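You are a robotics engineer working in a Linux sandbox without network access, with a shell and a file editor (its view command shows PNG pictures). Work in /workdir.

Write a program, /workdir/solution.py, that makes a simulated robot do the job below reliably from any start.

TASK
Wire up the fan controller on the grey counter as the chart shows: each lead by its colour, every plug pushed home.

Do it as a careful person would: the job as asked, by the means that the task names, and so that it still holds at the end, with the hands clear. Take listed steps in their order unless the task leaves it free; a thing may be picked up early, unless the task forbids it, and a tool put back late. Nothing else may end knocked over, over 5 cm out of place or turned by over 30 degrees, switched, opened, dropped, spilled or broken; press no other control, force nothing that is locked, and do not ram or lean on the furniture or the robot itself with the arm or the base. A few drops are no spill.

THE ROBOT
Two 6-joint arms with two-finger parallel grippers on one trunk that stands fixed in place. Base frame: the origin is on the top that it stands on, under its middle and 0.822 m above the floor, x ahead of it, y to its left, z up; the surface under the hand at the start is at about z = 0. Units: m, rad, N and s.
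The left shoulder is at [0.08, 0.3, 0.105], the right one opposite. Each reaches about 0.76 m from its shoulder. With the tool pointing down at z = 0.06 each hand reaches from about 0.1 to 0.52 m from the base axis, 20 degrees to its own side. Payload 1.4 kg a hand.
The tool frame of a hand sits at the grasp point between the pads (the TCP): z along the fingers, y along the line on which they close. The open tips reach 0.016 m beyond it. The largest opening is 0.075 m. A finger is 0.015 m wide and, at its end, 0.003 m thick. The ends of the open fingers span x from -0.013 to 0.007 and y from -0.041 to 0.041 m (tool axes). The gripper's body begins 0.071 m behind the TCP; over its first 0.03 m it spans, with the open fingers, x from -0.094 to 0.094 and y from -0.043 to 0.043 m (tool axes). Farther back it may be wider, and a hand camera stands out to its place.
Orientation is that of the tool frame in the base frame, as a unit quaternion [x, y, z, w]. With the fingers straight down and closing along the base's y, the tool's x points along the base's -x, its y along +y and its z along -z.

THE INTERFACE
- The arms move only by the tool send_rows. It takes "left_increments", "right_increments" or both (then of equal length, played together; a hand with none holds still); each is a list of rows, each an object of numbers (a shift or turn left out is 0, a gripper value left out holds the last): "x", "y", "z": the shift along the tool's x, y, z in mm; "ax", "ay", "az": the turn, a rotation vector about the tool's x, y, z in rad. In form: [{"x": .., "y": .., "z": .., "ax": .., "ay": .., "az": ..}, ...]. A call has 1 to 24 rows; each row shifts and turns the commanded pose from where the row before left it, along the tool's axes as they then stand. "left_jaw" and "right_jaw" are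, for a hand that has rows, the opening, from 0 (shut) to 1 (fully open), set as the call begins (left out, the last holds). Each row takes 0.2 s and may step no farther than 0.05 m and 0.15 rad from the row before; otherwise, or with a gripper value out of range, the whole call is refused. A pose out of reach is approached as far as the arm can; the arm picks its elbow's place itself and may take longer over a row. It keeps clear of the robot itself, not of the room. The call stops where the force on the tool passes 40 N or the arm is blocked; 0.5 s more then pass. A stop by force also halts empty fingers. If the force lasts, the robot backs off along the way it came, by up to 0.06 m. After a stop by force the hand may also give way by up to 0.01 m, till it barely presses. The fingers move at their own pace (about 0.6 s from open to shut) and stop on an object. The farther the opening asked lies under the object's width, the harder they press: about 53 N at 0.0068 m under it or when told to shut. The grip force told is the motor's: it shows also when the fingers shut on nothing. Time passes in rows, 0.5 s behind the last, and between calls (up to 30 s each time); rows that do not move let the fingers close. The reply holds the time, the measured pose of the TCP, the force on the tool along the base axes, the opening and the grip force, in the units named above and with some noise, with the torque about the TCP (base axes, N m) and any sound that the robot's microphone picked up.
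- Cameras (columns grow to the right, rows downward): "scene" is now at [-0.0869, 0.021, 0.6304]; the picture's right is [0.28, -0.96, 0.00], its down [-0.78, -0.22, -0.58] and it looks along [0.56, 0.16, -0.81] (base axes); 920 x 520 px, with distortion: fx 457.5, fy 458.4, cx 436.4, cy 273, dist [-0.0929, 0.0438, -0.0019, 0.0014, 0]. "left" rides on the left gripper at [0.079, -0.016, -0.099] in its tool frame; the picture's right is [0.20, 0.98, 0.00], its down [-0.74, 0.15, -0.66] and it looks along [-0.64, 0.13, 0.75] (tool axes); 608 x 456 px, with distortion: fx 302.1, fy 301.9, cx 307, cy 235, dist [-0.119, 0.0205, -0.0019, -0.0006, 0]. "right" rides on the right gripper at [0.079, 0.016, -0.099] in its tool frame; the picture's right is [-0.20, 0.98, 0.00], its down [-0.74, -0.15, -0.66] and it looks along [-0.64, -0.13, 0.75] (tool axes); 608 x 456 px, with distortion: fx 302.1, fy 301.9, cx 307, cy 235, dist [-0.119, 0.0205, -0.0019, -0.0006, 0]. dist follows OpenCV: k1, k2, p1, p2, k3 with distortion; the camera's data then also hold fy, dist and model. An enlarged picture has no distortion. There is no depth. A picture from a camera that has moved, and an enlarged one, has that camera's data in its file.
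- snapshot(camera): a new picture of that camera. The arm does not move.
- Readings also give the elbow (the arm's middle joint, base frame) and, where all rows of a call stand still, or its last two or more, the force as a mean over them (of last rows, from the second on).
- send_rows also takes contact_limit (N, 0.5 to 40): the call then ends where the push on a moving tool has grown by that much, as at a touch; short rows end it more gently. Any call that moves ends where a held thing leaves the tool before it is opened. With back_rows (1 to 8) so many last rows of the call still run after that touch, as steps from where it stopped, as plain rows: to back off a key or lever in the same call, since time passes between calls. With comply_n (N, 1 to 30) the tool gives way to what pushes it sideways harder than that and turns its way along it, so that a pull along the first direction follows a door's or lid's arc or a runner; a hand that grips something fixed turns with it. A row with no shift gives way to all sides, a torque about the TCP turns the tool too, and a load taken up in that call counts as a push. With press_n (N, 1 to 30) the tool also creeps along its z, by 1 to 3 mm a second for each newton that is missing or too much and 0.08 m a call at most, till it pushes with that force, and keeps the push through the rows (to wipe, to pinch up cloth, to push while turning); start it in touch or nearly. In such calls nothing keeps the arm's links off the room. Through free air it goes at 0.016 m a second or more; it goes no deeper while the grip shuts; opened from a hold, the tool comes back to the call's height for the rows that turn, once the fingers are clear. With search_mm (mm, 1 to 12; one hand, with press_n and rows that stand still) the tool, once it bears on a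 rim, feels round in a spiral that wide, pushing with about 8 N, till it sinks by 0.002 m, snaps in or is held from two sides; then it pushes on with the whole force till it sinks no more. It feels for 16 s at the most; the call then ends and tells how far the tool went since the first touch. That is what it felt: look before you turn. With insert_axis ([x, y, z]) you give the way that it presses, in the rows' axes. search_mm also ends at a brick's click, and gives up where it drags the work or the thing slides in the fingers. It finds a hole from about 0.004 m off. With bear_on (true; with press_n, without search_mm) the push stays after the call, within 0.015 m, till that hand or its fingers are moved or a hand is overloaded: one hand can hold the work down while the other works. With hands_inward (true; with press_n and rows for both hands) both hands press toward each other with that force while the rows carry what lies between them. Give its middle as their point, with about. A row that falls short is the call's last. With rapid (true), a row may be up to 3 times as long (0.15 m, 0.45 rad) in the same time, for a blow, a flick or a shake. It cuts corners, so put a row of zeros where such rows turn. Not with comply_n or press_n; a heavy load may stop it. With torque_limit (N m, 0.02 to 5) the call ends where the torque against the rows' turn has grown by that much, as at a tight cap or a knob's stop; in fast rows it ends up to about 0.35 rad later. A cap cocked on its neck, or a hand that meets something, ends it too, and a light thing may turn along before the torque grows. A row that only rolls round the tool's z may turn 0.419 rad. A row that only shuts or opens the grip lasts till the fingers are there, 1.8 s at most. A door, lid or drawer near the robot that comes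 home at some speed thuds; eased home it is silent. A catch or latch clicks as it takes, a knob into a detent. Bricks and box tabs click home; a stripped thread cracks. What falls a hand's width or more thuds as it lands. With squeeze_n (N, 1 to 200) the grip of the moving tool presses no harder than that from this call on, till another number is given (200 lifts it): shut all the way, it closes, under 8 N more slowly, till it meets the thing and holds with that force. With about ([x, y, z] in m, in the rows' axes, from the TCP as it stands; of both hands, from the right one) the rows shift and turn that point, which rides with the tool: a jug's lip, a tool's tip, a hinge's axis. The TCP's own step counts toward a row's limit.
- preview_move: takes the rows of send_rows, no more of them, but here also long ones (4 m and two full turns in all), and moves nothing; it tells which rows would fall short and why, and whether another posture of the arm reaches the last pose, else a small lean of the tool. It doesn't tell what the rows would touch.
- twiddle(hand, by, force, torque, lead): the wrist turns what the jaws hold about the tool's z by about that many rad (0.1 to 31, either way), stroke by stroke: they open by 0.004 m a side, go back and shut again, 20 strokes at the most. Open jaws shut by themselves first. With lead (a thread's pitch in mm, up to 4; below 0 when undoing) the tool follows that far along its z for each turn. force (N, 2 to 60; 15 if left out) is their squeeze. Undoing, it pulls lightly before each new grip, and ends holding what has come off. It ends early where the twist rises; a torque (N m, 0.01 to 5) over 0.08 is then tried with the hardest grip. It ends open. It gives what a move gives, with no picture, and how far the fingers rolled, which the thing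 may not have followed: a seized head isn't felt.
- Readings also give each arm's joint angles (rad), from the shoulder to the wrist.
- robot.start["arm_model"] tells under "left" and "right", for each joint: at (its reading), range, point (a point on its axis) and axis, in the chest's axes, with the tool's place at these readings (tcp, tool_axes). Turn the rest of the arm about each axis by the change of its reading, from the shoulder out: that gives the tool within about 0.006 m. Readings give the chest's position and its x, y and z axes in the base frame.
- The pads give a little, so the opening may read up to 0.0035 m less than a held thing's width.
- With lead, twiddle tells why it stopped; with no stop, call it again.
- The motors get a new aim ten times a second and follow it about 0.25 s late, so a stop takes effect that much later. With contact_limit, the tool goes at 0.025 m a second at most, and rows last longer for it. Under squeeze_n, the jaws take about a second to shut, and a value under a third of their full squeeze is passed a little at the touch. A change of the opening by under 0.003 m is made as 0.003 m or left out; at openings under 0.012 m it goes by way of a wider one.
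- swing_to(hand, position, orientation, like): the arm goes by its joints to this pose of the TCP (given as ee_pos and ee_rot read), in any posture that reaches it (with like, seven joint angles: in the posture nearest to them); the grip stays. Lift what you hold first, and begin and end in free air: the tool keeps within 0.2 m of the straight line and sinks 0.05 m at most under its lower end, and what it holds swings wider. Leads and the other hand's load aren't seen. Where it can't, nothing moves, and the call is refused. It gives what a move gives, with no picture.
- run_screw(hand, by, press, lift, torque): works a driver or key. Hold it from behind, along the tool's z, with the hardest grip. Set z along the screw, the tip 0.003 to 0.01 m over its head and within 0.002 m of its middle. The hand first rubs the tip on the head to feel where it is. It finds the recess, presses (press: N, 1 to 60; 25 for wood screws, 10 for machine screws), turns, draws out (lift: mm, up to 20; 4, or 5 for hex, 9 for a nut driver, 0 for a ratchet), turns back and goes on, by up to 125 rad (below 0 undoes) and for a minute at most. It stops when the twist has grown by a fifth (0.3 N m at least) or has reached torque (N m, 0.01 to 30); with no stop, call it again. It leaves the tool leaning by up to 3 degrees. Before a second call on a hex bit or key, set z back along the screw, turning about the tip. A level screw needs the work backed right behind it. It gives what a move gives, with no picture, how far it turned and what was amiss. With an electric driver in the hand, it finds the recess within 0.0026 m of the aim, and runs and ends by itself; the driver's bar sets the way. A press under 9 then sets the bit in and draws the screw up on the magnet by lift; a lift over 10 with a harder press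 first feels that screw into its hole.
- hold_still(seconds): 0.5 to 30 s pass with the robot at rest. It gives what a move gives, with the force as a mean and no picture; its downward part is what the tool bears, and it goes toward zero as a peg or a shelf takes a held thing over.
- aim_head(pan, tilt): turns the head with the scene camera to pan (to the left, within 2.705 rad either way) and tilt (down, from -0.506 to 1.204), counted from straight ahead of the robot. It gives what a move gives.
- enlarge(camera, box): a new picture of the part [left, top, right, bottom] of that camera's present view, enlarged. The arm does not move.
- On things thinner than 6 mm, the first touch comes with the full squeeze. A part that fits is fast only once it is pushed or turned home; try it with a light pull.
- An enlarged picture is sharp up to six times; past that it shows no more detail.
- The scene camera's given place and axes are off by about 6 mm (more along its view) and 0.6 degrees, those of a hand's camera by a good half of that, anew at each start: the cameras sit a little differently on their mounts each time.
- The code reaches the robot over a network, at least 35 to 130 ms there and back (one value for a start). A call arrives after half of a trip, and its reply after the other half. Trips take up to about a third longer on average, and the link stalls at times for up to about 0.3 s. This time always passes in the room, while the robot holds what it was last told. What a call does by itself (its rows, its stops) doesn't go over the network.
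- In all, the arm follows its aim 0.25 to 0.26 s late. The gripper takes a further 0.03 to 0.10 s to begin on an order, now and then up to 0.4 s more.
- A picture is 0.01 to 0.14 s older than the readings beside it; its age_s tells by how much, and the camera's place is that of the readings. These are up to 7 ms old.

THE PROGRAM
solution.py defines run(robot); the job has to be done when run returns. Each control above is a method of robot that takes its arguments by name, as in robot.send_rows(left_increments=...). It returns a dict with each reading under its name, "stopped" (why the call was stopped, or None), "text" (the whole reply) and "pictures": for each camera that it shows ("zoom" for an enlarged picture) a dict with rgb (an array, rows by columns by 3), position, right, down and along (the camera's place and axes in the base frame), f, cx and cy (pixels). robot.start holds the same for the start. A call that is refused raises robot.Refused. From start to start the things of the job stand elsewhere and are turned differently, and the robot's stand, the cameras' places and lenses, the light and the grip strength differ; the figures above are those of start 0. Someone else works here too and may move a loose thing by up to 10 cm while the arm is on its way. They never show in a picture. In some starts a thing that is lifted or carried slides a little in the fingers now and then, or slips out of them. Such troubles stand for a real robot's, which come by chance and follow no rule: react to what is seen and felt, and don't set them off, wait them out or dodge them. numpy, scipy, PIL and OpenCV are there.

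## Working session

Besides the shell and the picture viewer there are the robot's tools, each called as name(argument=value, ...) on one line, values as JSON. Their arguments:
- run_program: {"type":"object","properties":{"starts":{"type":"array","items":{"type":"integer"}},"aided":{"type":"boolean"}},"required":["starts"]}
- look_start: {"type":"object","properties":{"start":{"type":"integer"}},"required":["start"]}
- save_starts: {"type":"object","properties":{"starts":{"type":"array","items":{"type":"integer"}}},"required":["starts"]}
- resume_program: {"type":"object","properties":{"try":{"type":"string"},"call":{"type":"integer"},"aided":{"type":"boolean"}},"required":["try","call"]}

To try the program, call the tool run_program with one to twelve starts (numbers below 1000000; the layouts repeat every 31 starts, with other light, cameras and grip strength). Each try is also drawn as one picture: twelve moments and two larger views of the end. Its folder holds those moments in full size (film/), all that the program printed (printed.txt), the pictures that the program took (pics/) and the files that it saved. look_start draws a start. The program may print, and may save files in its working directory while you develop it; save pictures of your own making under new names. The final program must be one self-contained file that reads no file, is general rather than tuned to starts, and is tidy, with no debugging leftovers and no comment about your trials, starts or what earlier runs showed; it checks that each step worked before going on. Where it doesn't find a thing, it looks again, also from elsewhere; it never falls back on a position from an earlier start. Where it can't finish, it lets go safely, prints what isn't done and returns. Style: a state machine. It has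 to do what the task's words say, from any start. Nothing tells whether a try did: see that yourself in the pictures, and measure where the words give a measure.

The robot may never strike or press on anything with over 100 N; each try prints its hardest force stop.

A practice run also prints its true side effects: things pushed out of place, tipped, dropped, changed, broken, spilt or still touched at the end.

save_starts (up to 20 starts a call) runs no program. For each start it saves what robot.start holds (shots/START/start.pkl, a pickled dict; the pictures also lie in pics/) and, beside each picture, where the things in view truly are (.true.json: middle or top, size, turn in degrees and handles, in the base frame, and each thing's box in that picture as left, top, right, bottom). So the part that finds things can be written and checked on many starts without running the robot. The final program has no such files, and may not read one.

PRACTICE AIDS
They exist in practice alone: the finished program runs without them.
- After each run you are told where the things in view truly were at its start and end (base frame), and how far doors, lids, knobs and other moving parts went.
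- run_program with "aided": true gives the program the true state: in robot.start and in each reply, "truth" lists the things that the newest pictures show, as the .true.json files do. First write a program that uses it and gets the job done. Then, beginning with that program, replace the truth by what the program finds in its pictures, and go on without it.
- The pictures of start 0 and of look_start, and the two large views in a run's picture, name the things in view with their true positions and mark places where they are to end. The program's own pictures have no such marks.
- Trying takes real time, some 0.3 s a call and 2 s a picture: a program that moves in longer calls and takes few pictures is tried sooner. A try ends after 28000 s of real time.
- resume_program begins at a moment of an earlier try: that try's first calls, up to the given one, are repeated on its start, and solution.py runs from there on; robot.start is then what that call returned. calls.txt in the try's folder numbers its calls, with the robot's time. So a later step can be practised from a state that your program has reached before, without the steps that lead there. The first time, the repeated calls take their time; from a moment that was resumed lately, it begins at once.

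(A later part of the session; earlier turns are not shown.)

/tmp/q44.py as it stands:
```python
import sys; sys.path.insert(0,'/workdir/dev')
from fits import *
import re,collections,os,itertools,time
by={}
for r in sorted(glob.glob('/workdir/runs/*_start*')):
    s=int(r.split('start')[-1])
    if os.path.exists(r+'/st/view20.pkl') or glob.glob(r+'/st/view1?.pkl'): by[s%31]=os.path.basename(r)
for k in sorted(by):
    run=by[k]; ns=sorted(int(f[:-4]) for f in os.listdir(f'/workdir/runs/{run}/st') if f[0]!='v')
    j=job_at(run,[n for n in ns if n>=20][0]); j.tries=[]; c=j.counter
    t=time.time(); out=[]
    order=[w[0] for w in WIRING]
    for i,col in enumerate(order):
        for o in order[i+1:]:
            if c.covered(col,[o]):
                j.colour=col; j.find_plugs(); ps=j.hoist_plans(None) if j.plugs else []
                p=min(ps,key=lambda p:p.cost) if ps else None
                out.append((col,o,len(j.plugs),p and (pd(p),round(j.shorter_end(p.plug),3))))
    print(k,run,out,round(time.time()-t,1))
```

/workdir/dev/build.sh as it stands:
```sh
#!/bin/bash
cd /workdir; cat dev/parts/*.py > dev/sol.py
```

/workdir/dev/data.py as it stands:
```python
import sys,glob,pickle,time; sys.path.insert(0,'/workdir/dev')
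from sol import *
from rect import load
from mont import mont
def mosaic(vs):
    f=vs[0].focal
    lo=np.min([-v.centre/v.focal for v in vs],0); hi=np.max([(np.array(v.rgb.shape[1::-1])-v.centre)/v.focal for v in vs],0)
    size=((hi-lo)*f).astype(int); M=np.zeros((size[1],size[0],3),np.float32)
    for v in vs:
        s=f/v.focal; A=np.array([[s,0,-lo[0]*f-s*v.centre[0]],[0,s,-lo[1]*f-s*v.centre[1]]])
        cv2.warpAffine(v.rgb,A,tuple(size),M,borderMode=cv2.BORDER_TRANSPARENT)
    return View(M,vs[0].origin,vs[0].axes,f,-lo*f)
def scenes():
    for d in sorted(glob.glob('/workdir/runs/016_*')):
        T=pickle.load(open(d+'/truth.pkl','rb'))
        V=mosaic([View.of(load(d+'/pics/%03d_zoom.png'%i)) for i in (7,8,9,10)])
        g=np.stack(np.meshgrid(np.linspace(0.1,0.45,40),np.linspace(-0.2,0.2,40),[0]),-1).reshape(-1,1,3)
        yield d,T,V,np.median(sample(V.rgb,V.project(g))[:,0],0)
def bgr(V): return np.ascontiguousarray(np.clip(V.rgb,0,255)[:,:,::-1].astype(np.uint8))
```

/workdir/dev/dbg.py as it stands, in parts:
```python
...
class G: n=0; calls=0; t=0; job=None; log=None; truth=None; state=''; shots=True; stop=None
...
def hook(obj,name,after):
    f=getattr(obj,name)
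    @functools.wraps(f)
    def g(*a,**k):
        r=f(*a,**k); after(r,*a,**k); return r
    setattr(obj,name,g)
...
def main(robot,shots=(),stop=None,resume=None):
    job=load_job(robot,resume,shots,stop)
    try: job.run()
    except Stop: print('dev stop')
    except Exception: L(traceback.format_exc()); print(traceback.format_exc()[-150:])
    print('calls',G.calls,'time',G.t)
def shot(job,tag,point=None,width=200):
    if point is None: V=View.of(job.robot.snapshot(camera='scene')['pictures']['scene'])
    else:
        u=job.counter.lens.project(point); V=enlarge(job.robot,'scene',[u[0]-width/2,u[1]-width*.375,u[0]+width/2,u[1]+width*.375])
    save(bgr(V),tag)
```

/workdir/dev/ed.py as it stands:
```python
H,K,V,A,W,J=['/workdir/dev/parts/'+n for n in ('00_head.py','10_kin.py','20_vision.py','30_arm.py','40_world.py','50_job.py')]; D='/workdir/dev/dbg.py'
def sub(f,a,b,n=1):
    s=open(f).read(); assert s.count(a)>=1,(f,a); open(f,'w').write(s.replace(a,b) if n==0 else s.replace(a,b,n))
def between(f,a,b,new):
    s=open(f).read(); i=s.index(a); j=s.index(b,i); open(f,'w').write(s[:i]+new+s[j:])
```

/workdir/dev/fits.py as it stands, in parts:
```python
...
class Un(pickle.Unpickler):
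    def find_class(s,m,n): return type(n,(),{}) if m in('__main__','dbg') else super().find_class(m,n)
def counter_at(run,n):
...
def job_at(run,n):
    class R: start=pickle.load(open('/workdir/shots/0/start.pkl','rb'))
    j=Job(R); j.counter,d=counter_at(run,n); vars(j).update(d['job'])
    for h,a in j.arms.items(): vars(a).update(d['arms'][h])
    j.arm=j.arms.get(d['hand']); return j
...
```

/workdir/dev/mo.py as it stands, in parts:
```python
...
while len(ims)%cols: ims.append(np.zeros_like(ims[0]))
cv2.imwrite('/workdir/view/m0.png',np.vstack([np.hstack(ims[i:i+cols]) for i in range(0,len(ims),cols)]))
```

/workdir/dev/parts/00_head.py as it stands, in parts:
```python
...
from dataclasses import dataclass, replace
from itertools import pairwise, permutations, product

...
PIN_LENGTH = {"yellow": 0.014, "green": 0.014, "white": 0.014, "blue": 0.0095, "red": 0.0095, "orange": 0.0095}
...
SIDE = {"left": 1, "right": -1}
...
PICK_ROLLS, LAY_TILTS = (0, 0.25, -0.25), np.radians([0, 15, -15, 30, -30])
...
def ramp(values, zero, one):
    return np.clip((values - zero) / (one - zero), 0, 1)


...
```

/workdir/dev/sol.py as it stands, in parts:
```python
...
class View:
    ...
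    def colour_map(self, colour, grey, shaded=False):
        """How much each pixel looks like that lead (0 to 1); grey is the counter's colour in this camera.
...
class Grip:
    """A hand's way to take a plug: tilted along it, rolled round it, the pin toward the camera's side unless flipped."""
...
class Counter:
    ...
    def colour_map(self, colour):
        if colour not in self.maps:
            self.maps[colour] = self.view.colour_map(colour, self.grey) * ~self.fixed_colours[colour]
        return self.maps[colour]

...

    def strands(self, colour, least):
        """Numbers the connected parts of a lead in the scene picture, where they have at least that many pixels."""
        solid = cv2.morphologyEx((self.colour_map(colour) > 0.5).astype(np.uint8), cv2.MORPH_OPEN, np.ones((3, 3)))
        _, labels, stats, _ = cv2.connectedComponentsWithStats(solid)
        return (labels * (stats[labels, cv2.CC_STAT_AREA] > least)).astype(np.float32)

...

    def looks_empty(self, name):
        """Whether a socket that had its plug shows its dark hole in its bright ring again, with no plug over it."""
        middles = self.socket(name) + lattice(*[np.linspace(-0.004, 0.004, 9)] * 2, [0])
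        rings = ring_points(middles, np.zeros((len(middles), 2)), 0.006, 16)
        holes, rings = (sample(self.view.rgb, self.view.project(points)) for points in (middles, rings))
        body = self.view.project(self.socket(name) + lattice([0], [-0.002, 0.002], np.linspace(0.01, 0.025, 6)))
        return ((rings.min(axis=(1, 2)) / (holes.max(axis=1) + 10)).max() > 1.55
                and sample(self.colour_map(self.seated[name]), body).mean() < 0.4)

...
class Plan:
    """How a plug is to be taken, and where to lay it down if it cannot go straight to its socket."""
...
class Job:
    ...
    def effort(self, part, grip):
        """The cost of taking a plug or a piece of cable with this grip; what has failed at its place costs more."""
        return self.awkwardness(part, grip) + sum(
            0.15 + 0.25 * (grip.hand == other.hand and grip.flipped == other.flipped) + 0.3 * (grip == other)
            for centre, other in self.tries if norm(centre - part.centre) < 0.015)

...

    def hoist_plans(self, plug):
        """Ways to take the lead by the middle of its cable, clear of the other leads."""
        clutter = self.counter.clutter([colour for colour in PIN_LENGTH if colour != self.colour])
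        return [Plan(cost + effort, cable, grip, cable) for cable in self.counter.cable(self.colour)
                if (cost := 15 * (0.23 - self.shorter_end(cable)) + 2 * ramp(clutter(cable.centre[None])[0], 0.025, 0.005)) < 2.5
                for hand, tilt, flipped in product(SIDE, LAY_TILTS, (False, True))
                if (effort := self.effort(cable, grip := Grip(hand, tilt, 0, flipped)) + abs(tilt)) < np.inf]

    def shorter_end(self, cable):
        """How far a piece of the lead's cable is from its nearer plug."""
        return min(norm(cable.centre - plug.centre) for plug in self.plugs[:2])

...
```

```bash
cd /workdir && python /tmp/q44.py 2>&1 | tail -40; cat dev/dbg.py
```

```text
0 065_start124 [] 1.4
1 059_start1 [] 1.4
2 067_start157 [('white', 'orange', 2, ('-5.24 left t29 r0 f1 ([64, 429], 72)', np.float64(0.614)))] 3.2
3 066_start127 [] 1.4
4 065_start97 [('orange', 'yellow', 2, ('0.02 right t0 r0 f1 ([328, -248], 12)', np.float64(0.229)))] 4.5
5 067_start160 [] 1.3
6 066_start130 [] 1.7
7 059_start7 [] 1.5
8 066_start132 [] 1.6
9 059_start9 [] 1.6
10 067_start165 [] 1.5
11 067_start166 [('orange', 'yellow', 2, ('0.91 right t0 r0 f0 ([280, -236], 84)', np.float64(0.174)))] 4.4
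12 067_start167 [('blue', 'yellow', 3, ('1.36 left t0 r0 f1 ([266, 618], 72)', np.float64(0.139)))] 4.1
13 066_start137 [] 1.4
14 067_start169 [] 1.8
15 067_start170 [('orange', 'green', 2, ('0.31 right t0 r0 f0 ([174, -218], 168)', np.float64(0.228)))] 4.7
17 066_start141 [] 1.4
18 067_start173 [] 1.7
20 065_start113 [] 1.4
22 066_start146 [] 1.5
23 067_start178 [('orange', 'green', 2, ('0.51 right t0 r0 f1 ([249, -297], 59)', np.float64(0.208)))] 4.1
25 067_start180 [] 1.4
26 067_start181 [('orange', 'green', 2, ('1.15 right t0 r0 f1 ([234, -217], 72)', np.float64(0.153)))] 4.9
27 067_start182 [('orange', 'green', 2, ('1.15 right t0 r0 f1 ([258, -202], 59)', np.float64(0.153)))] 4.5
"""dev-only tracing: wraps sol's functions, writes log.txt and overlay jpgs into the run folder."""
import time; T0=time.time()
import sys,os,pickle,functools,traceback; sys.path.insert(0,'/workdir/dev')
import numpy as np, cv2, sol
from sol import *
np.set_printoptions(precision=1,suppress=True,linewidth=200)
class G: n=0; calls=0; t=0; job=None; log=None; truth=None; state=''; shots=True; stop=None
def L(*a): print('%4d %4.0f %4.0f'%(G.calls,G.t,time.time()-T0),*a,file=G.log,flush=True)
def mm(v): return np.round(np.asarray(v)*1000,1)
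def bgr(V): return np.ascontiguousarray(np.clip(V.rgb,0,255)[:,:,::-1].astype(np.uint8))
def save(im,tag):
    G.n+=1; os.makedirs('dbg',exist_ok=True); cv2.imwrite('dbg/%04d_%s.jpg'%(G.calls,tag),im,[1,88])
def ln(im,a,b,c=(255,0,255)): cv2.line(im,tuple((a*16).astype(int)),tuple((b*16).astype(int)),c,1,cv2.LINE_AA,4)
class Proxy:
    def __init__(s,r): s._r=r; s.start=r.start; s.Refused=r.Refused
    def __getattr__(s,k):
        f=getattr(s._r,k)
        def g(**a):
            rep=f(**a); G.calls+=1; G.t=rep.get('time',G.t)
            if 'truth' in rep: G.truth=rep['truth']
            if k in('send_rows','swing_to'):
                h=a.get('hand') or ('left' if 'left_increments' in a else 'right')
                ex=[l[:150] for l in rep['text'].split('\n') if not l.startswith(('stops so far','left_','right_','chest','head pan','time','left joints','right joints'))]
                o={x:(round(v,3) if isinstance(v,float) else v) for x,v in a.items() if not x.endswith('ments') and x not in('hand','position','orientation','like')}
                L('     .',k[:5],h[0],len(a.get(h+'_increments',[])),o or '','p',mm(rep[h+'_ee_pos']),'F',np.array(rep[h+'_wrist_force']),'w',mm(rep[h+'_gripper_width']),ex or '')
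            return rep
        return g
def hook(obj,name,after):
    f=getattr(obj,name)
    @functools.wraps(f)
    def g(*a,**k):
        r=f(*a,**k); after(r,*a,**k); return r
    setattr(obj,name,g)
def desc(p): return (round(float(p.score),2),mm(p.centre).round().astype(int).tolist(),int(np.degrees(p.heading)),int(np.degrees(p.dip)))
def arrow(im,view,p):
    u=view.project([p.centre-p.axis*BODY/2,p.centre+p.axis*BODY/2]).astype(int); cv2.arrowedLine(im,tuple(u[0]),tuple(u[1]),(255,0,255),1,tipLength=0.2); cv2.putText(im,'%.2f'%p.score,tuple(u[1]+[15,0]),0,0.6,(255,0,255),2)
def a_loose(r,c,colour,view,*a,**k):
    im=bgr(view)
    for p in r[:4]: arrow(im,view,p)
    L('  plugs',colour,[desc(p) for p in r[:3]]); save(im,'scene')
def a_fit(r,view,mask,colour,*a,**k):
    if G.state in('survey','search','clear_away'): return
    dump('loose',view,a,r); p=Plug(*r); im=bgr(view); arrow(im,view,p); L('  seen',desc(p),'rise %d'%np.degrees(np.arcsin(r[1][2])),'moved',mm(r[0]-a[0])); save(im,'find')
def dump(tag,view,*a):
    os.makedirs('fits',exist_ok=True); pickle.dump((cv2.imencode('.jpg',bgr(view),[1,96])[1],view.origin,view.axes,view.focal,view.centre,G.job.arm.grey,G.job.colour,a),open('fits/%04d_%s.pkl'%(G.calls,tag),'wb'))
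def a_held(r,view,mask,colour,*a,**k):
    dump('held',view,a,r); p,s=r[:2]; im=bgr(view); fr,ax=held_pose(p[None])
    A,B=[c[0] for c in ridge_points(view,*held_pose(p[None]),p[5:],(0,BODY))]
    for a,b in [*zip(A,B),*zip(A,A[1:]),*zip(B,B[1:])]: ln(im,a,b)
    cv2.circle(im,tuple(view.project(fr[0]+ax[0]*PIN_LENGTH[colour]).astype(int)),2,(0,255,0),-1)
    L('  held %.2f'%s,mm(p[:3]),np.degrees([*p[3:5],wrap(6*p[5])/6])); G.im=im; G.imcall=G.calls; save(im,'held')
def a_ring(r,view,guess,*a,**k):
    dump('ring',view,(guess,*a[:2]),r); c,n,s=r[:3]; im=G.im if G.imcall==G.calls else bgr(view); j=G.job
    for u in view.project(ring_points(c[None],n[None,:2]/n[2],a[0]))[0]: cv2.circle(im,tuple((u*16).astype(int)),14,(0,0,255),-1,cv2.LINE_AA,4)
    R=turn_between(n,UP); L('  ring %.2f'%s,'moved',mm(R@(c-j.arm.place)+j.arm.place-guess),'to_hole',mm(R@(c-j.arm.place-j.axes@j.held.tip)),'plug',np.degrees(-(R@j.axes@j.held.axis)[:2])); save(im,'held')
def a_sock(r,j,*a,**k):
    if G.state in('enter','push','confirm'): L('  sunk',mm(j.sunk),'F %.1f'%j.stroke.force,'travel',mm(j.stroke.travel),'snap'*j.stroke.snapped)
hook(Job,'sight_socket',a_sock)
def a_cable(r,view,mask,middle,reach):
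    if G.state!='tug': return
    im=bgr(view)
    for c,a in r: ln(im,*view.project([c-0.005*a,c+0.005*a]))
    cv2.circle(im,tuple(view.project(middle).astype(int)),5,(0,255,0),1); L('  cable',[mm(c-middle).round().tolist()[:2] for c,a in r[:4]]); save(im,'find')
hook(sol,'find_cable',a_cable)
def a_steer(r,arm,point,*a,**k):
    if G.state=='swing': L('  lead',mm((arm.told[0]+arm.told[1]@point-arm.where(point))@np.column_stack([G.job.fixture[1],UP])))
hook(Arm,'steer',a_steer)
def a_cal(r,views): L('  camera',mm(r[0]),round(r[1],2))
def a_panel(r,view): L('  panel',mm(r[0]),np.degrees(r[1]).round(1),round(r[2],2))
hook(Counter,'loose_plugs',a_loose); hook(sol,'fit_loose_plug',a_fit); hook(sol,'fit_held_plug',a_held); hook(sol,'fit_ring',a_ring); hook(sol,'fit_hand_camera',a_cal); hook(sol,'fit_panel',a_panel)
class Stop(Exception): pass
def state(name):
    f=getattr(Job,name)
    @functools.wraps(f)
    def g(s):
        G.job=s; G.state=name
        if s.counter.origin is not None:
            snap(s,name)
            if G.stop and G.stop(s,name): raise Stop()
        L('==',name,s.colour,s.socket,s.arm.hand if s.arm else '',*(['at',mm(s.plan.plug.centre).round(),'cost %.2f tilt %d roll %d flip %d'%(s.plan.cost,np.degrees(s.plan.grip.tilt),np.degrees(s.plan.grip.roll),s.plan.grip.flipped),(mm(s.plan.rest.centre),int(np.degrees(s.plan.rest.heading))) if s.plan.rest else ''] if name in('pick','tug') else []))
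        try: r=f(s)
        except Exception as e:
            L('!!',type(e).__name__,e); raise
        finally:
            if G.shots and name in G.shots: save(bgr(View.of(s.robot.snapshot(camera='scene')['pictures']['scene'])),'after_'+name)
        return r
    setattr(Job,name,g)
for n in 'prepare survey pick lay_down carry back_off stand swing aim enter withdraw push release recover finish tug inspect nudge reseat search clear_away confirm sweep hoist'.split():
    if hasattr(Job,n): state(n)
def snap(s,name):
    os.makedirs('st',exist_ok=True); c=s.counter
    if getattr(G,'viewid',None)!=id(c.view) and c.view is not None:
        G.viewid=id(c.view); G.viewfile=os.path.abspath('st/view%d.pkl'%G.calls); v=c.view
        pickle.dump(((cv2.imencode('.jpg',bgr(v),[1,95])[1],v.origin,v.axes,v.focal,v.centre),{k:(np.packbits(v),v.shape) for k,v in c.fixed_colours.items()}),open(G.viewfile,'wb'))
    def lite(v): return View(np.zeros(v.rgb.shape[:2]+(0,),np.uint8),v.origin,v.axes,v.focal,v.centre) if isinstance(v,View) else v
    pickle.dump(dict(calls=G.calls,state=name,hand=s.arm.hand if s.arm else None,view=getattr(G,'viewfile',None),arms={h:{k:lite(v) for k,v in vars(a).items() if k!='robot'} for h,a in s.arms.items()},
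        counter={k:lite(v) for k,v in vars(c).items() if k not in('robot','view','maps','fixed_colours')},
        job={k:v for k,v in vars(s).items() if k not in('arms','robot','counter','arm','stroke') and not callable(v)},stroke=s.stroke and {k:v for k,v in vars(s.stroke).items() if k!='arm'}),open('st/%d.pkl'%G.calls,'wb'))
def load_job(robot,resume=None,shots=(),stop=None):
    G.log=open('log.txt','w'); G.shots=shots; G.stop=stop; job=Job.__new__(Job); robot=Proxy(robot)
    if resume:
        run,n=resume; import glob; d=pickle.load(open(glob.glob('/workdir/runs/%s/st/%d.pkl'%(run,n))[0],'rb')); G.calls=d['calls']
        robot.start=dict(robot.start); robot.start['pictures']=pickle.load(open('/workdir/shots/0/start.pkl','rb'))['pictures']
    job.__init__(robot); G.job=job
    if resume:
        for h,a in job.arms.items(): vars(a).update(d['arms'][h])
        vars(job.counter).update(d['counter']); vars(job).update(d['job']); job.arm=job.arms.get(d.get('hand'))
        if d.get('stroke'): job.stroke=Stroke.__new__(Stroke); vars(job.stroke).update(d['stroke'],arm=job.arm)
        if d.get('view'):
            (j,*cam),fixed=pickle.load(open(d['view'],'rb')); job.counter.view=View(cv2.imdecode(j,1)[:,:,::-1].astype(np.float32),*cam)
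        else: fixed=d.get('fixed',{})
        job.counter.fixed_colours={k:np.unpackbits(v)[:s[0]*s[1]].reshape(s)>0 for k,(v,s) in fixed.items()}
        job.prepare=getattr(job,d.get('state','survey')); job.planner=job.plans
    return job
def main(robot,shots=(),stop=None,resume=None):
    job=load_job(robot,resume,shots,stop)
    try: job.run()
    except Stop: print('dev stop')
    except Exception: L(traceback.format_exc()); print(traceback.format_exc()[-150:])
    print('calls',G.calls,'time',G.t)
def shot(job,tag,point=None,width=200):
    if point is None: V=View.of(job.robot.snapshot(camera='scene')['pictures']['scene'])
    else:
        u=job.counter.lens.project(point); V=enlarge(job.robot,'scene',[u[0]-width/2,u[1]-width*.375,u[0]+width/2,u[1]+width*.375])
    save(bgr(V),tag)
```

```bash
cd /workdir && cat > /tmp/q45.py <<'E'
import sys; sys.path.insert(0,'/workdir/dev')
from fits import *
import os
def start_job(run):
    ns=sorted(int(f[:-4]) for f in os.listdir(f'/workdir/runs/{run}/st') if f[0]!='v')
    j=job_at(run,[n for n in ns if n>=20][0]); j.tries=[]; return j
if __name__=='__main__':
  ims=[]
  for run,a,b in [('067_start165','white','orange'),('067_start180','orange','green'),('067_start157','white','orange'),('065_start97','orange','yellow'),('067_start166','orange','yellow'),('067_start167','blue','yellow')]:
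    j=start_job(run); c=j.counter
    A=c.strands(a,40); B=c.strands(b,400)
    im=bgr(c.view); o=(im*0.4).astype(np.uint8)
    rng=np.random.default_rng(1)
    o[B>0]=(255,255,255)
    for l in np.unique(A)[1:]: o[A==l]=cv2.cvtColor(np.uint8([[[rng.integers(180),255,255]]]),cv2.COLOR_HSV2BGR)[0,0]
    box=(1000,250,1750,800) if a!='blue' else (0,150,750,700)
    x0,y0,x1,y1=box
    t=np.hstack([im[y0:y1,x0:x1],o[y0:y1,x0:x1]]); cv2.putText(t,run+a+b,(4,22),0,0.7,(255,255,0),2); ims.append(cv2.resize(t,None,fx=.66,fy=.66,interpolation=cv2.INTER_AREA))
  cv2.imwrite('/workdir/view/m0.png',np.vstack([np.hstack(ims[i:i+2]) for i in range(0,6,2)]))
E
python /tmp/q45.py
```

```text
Traceback (most recent call last):
  File "/tmp/q45.py", line 19, in <module>
    cv2.imwrite('/workdir/view/m0.png',np.vstack([np.hstack(ims[i:i+2]) for i in range(0,6,2)]))
                                       ~~~~~~~~~^^^^^^^^^^^^^^^^^^^^^^^^^^^^^^^^^^^^^^^^^^^^^^^
ValueError: all the input array dimensions except for the concatenation axis must match exactly, but along dimension 1, the array at index 0 has size 1952 and the array at index 1 has size 1942
```

View /workdir/view/m0.png

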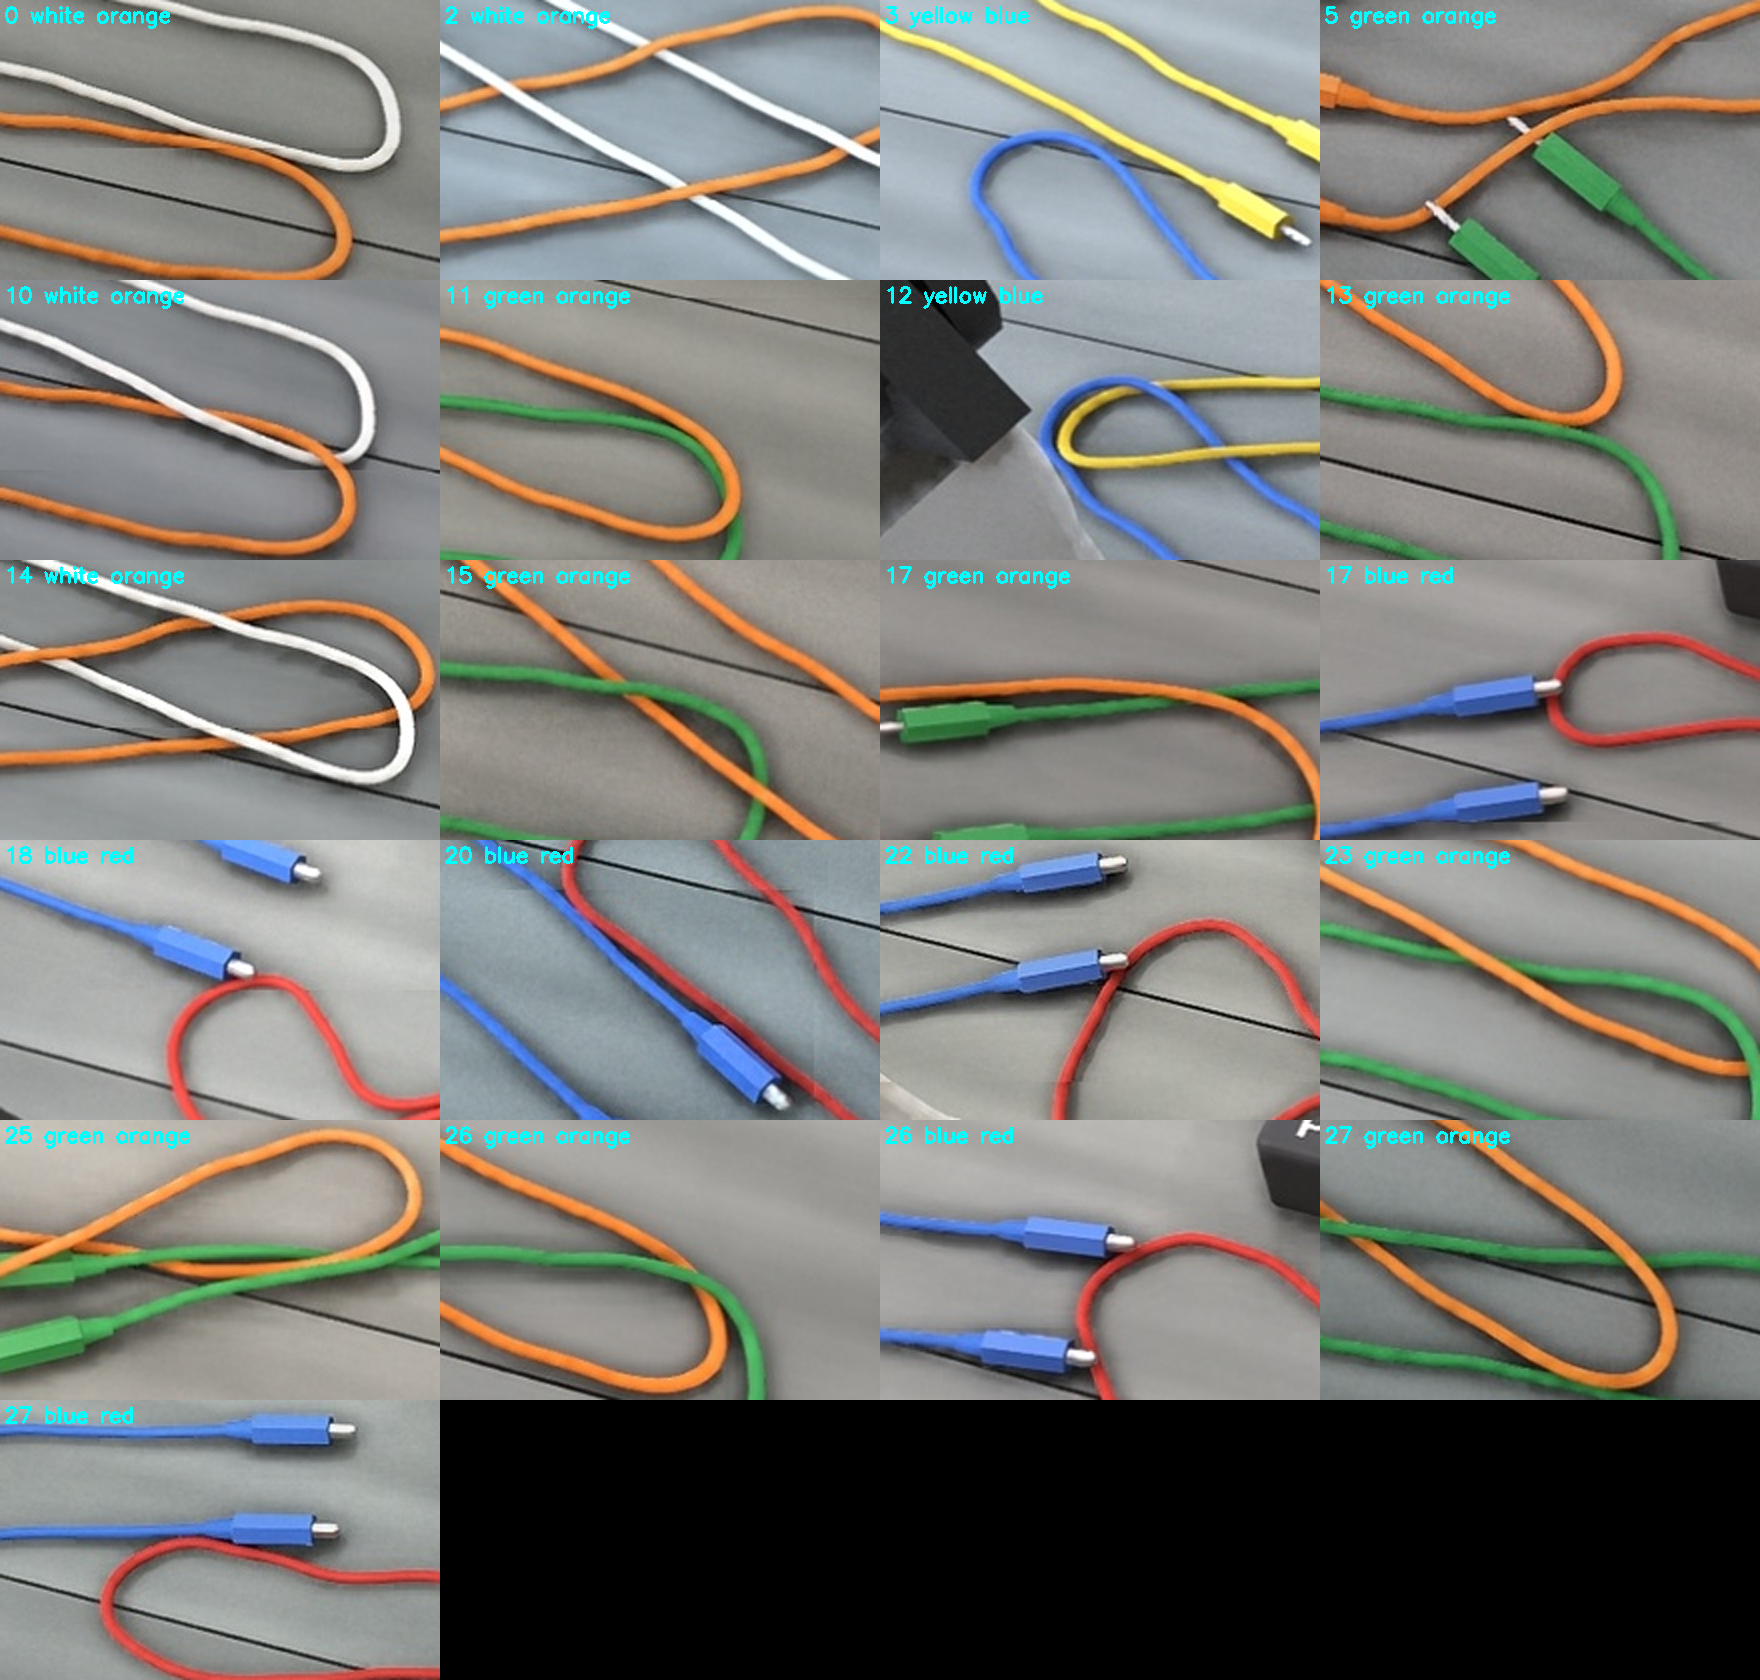

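```bash
cd /workdir && sed -i 's/ims.append(cv2.resize(t,None,fx=.66,fy=.66,interpolation=cv2.INTER_AREA))/ims.append(cv2.resize(t,(900,330),interpolation=cv2.INTER_AREA))/' /tmp/q45.py && python /tmp/q45.py
```

```text
(no output)
```

View /workdir/view/m0.png

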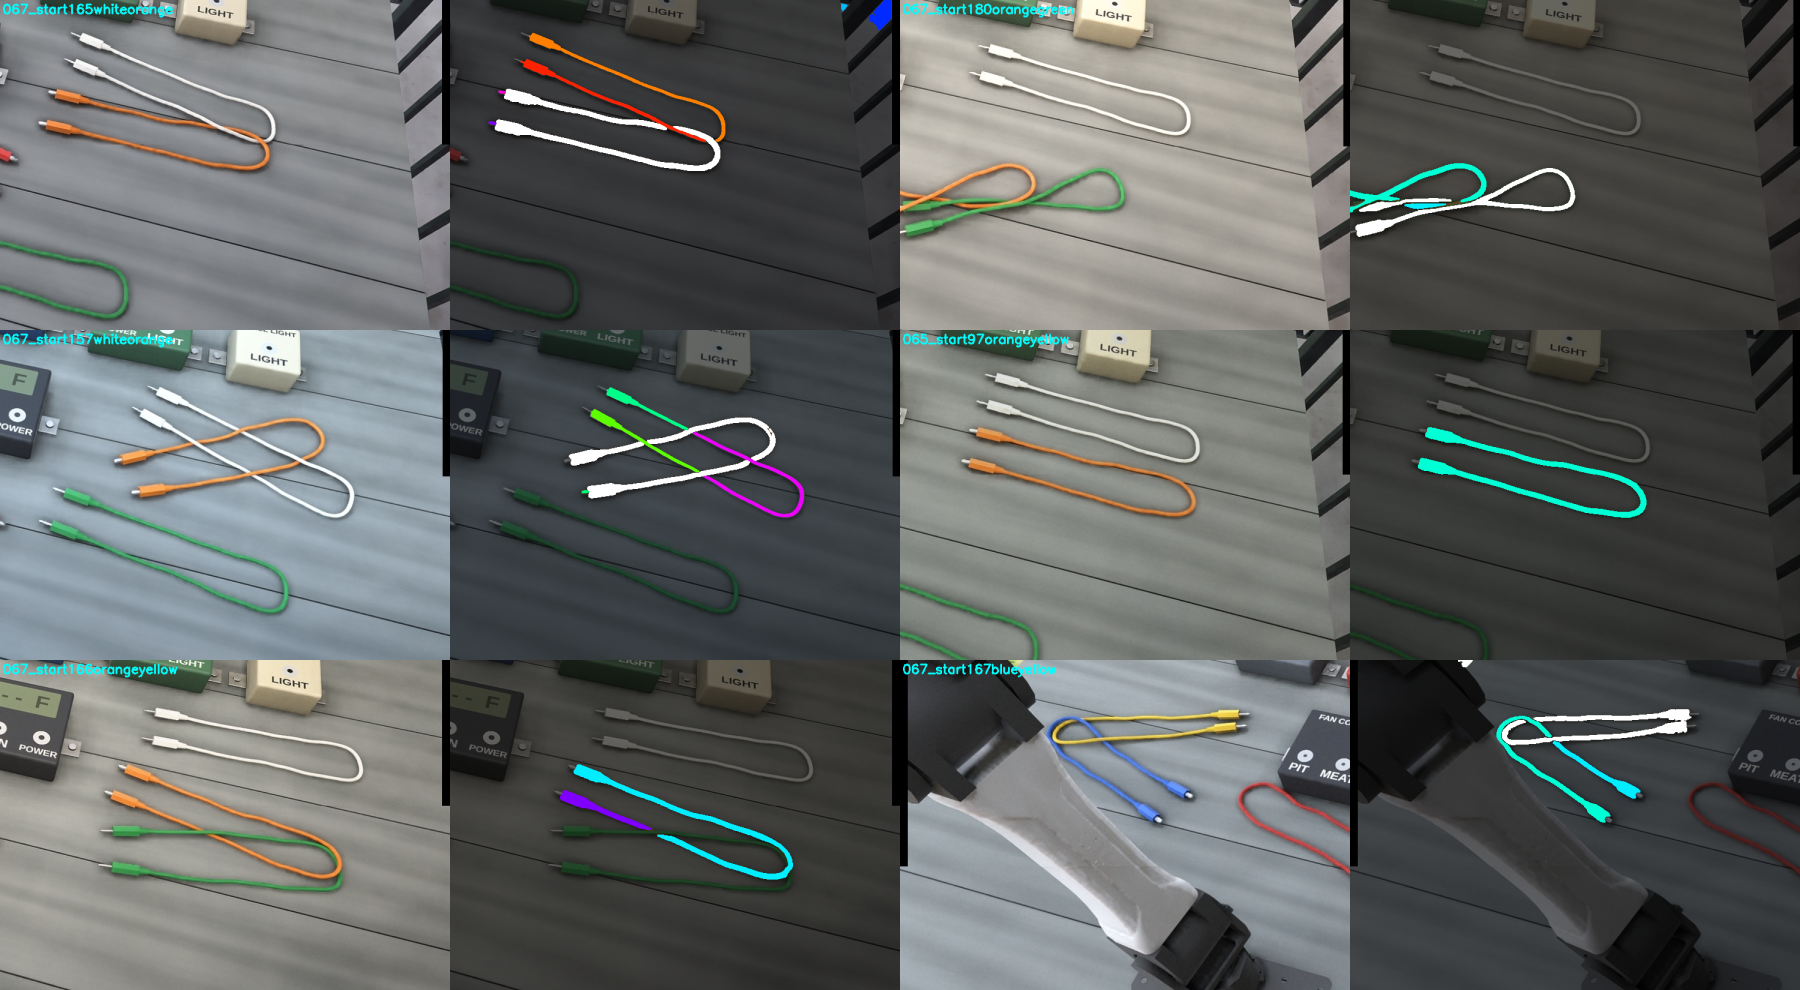

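```bash
cd /workdir && python - <<'E'
import sys; sys.path.insert(0,'dev')
from ed import *
between(W,"    def strands(self","    def looks_empty",'''    def strands(self, colour):
        """For each connected part of a lead in the scene picture, how far each pixel is from it."""
        solid = cv2.morphologyEx((self.colour_map(colour) > 0.5).astype(np.uint8), cv2.MORPH_OPEN, np.ones((3, 3)))
        count, labels, stats, _ = cv2.connectedComponentsWithStats(solid)
        return [cv2.distanceTransform((labels != label).astype(np.uint8), cv2.DIST_L2, 5)
                for label in range(1, count) if stats[label, cv2.CC_STAT_AREA] > 300]

    def covered(self, colour, others):
        """Whether one of these other leads lies over this one, and so parts it in the picture."""
        ways = [first + second for first, second in combinations(self.strands(colour), 2)]
        gaps = [way < way.min() + 2 for way in ways if way.min() < 50]
        return any(strand[gap].min() < 2 for gap in gaps for other in others for strand in self.strands(other))

''')
sub(H,"from itertools import pairwise,","from itertools import combinations, pairwise,")
between(J,"    def hoist_plans","    def shorter_end",'''    def hoist_plans(self, plug):
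        """Ways to take the lead by the middle of its cable, clear of the other leads."""
        clutter = self.counter.clutter([colour for colour in PIN_LENGTH if colour != self.colour])
        middles = [(15 * (0.23 - length) + 2 * ramp(clutter(cable.centre[None])[0], 0.025, 0.005), cable)
                   for cable in self.counter.cable(self.colour) if 0.11 < (length := self.shorter_end(cable)) < 0.26]
        return [Plan(cost + effort, cable, grip, cable) for cost, cable in middles
                for hand, tilt, flipped in product(SIDE, LAY_TILTS, (False, True))
                if (effort := self.effort(cable, grip := Grip(hand, tilt, 0, flipped)) + abs(tilt)) < np.inf]

''')
E
sh dev/build.sh && python /tmp/q44.py 2>&1 | grep -v '\[\] '
```

```text
2 067_start157 [('white', 'orange', 2, ('0.09 right t0 r0 f0 ([331, -303], 144)', np.float64(0.224)))] 7.3
10 067_start165 [('white', 'orange', 2, ('0.20 right t0 r0 f1 ([391, -225], 24)', np.float64(0.216)))] 6.1
11 067_start166 [('orange', 'green', 2, ('0.91 right t0 r0 f0 ([280, -236], 84)', np.float64(0.174)))] 4.4
12 067_start167 [('blue', 'yellow', 3, ('1.36 left t0 r0 f1 ([266, 618], 72)', np.float64(0.139)))] 6.5
14 067_start169 [('white', 'orange', 2, ('1.17 right t0 r0 f0 ([348, -270], 108)', np.float64(0.213)))] 7.3
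15 067_start170 [('orange', 'green', 2, ('0.31 right t0 r0 f0 ([174, -218], 168)', np.float64(0.228)))] 4.5
23 067_start178 [('orange', 'green', 2, ('0.51 right t0 r0 f1 ([249, -297], 59)', np.float64(0.208)))] 4.1
25 067_start180 [('orange', 'green', 2, ('0.28 left t0 r0 f0 ([276, -71], 48)', np.float64(0.211)))] 3.8
26 067_start181 [('orange', 'green', 2, ('1.15 right t0 r0 f1 ([234, -217], 72)', np.float64(0.153)))] 7.3
27 067_start182 [('orange', 'green', 2, ('1.15 right t0 r0 f1 ([258, -202], 59)', np.float64(0.153)))] 4.7
```

```bash
cd /workdir && cat >> dev/dbg.py <<'E'
def a_follow(r,arm,*a,**k):
    if G.state=='hoist' and G.shots and 'hoist' in G.shots: shot(G.job,'after_up')
hook(Arm,'follow',a_follow)
E
cat dev/full.py; cat > solution.py <<'E'
import sys; sys.path.insert(0,'/workdir/dev')
import dbg
def run(robot): dbg.main(robot,shots=('hoist',),stop=lambda j,n:n=='clear_away')
E
cat dev/g.py dev/sum.sh
```

```text
import sys; sys.path.insert(0,'/workdir/dev')
import dbg,sol
def run(robot): dbg.main(robot,shots=('release',),stop=lambda j,n:sum(j.attempts.values())>=45 and n=='survey')
"""g.py RUN x0,y0,x1,y1 cols scale file...  crops of dbg pictures"""
import sys,glob,cv2,numpy as np
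R=sorted(glob.glob('/workdir/runs/%s'%sys.argv[1]))[-1]; x0,y0,x1,y1=map(int,sys.argv[2].split(',')); cols=int(sys.argv[3]); s=float(sys.argv[4]); ims=[]
for n in sys.argv[5:]:
    for f in sorted(glob.glob(R+'/dbg/%s*'%n))[:1]:
        im=cv2.resize(cv2.imread(f)[y0:y1,x0:x1],None,fx=s,fy=s,interpolation=cv2.INTER_AREA if s<1 else cv2.INTER_CUBIC); cv2.putText(im,f.split('/')[-1][:9],(4,18),0,0.6,(255,255,0),2); ims.append(im)
ims+=[np.zeros_like(ims[0])]*(-len(ims)%cols)
cv2.imwrite('/workdir/view/m0.png',np.vstack([np.hstack(ims[i:i+cols]) for i in range(0,len(ims),cols)]))
#!/bin/sh
# one line per attempt: sum.sh RUN [from to]
R=$(ls -d /workdir/runs/$1 | tail -1)
awk -v a=${2:-0} -v b=${3:-99999} '$1>=a && $1<=b' $R/log.txt | python3 -c "
import sys,re
prev='';out='';held=''
for l in sys.stdin:
    w=l.split(); n=w[0]
    if re.search(r'  held \d',l): m=re.findall(r'-?[\d.]+',l.split('held')[1]); held='%.0f/%.0f/%.0f'%(float(m[1]),float(m[2]),float(m[4]))
    if '== pick' in l or '== tug' in l:
        m=re.search(r'(?:pick|tug) (\w+) (\w+) (\w+) (\w+) at \[(.*?)\] cost ([-\d.]+) tilt (\S+) roll (\S+) flip (\d)(.*)',l); p=[int(float(v)) for v in m[5].split()]
        rest=re.findall(r'-?\d+',m[10].replace('.',' '))
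        out+='\n%s %s %s.%s %s (%d,%d) c%s t%s%s%s%s'%(n,m[1][:3],m[2][:3],m[3][:3],m[4][0].upper(),p[0],p[1],m[6],m[7],' r'+m[8] if m[8]!='0' else '',' F'*int(m[9]),' ->(%s,%s)@%s'%(rest[0],rest[1],rest[3]) if rest else '')+' TUG'*('== tug' in l)
    elif '== stand' in l: out+=' '+held
    elif '== withdraw' in l: out+=' w'
    elif '== carry' in l: out+=' c'
    elif '== search' in l: out+='\n%s search'%n
    elif '== release' in l: out+=' OK'
    elif '!!' in l: out+=' !'+l.split('!!')[1].replace('Setback','').replace(' the ',' ').strip()[:32]
    elif 'stopped in row' in l and 'force' in l: out+=' [stop%s]'%n
print(out)"
```

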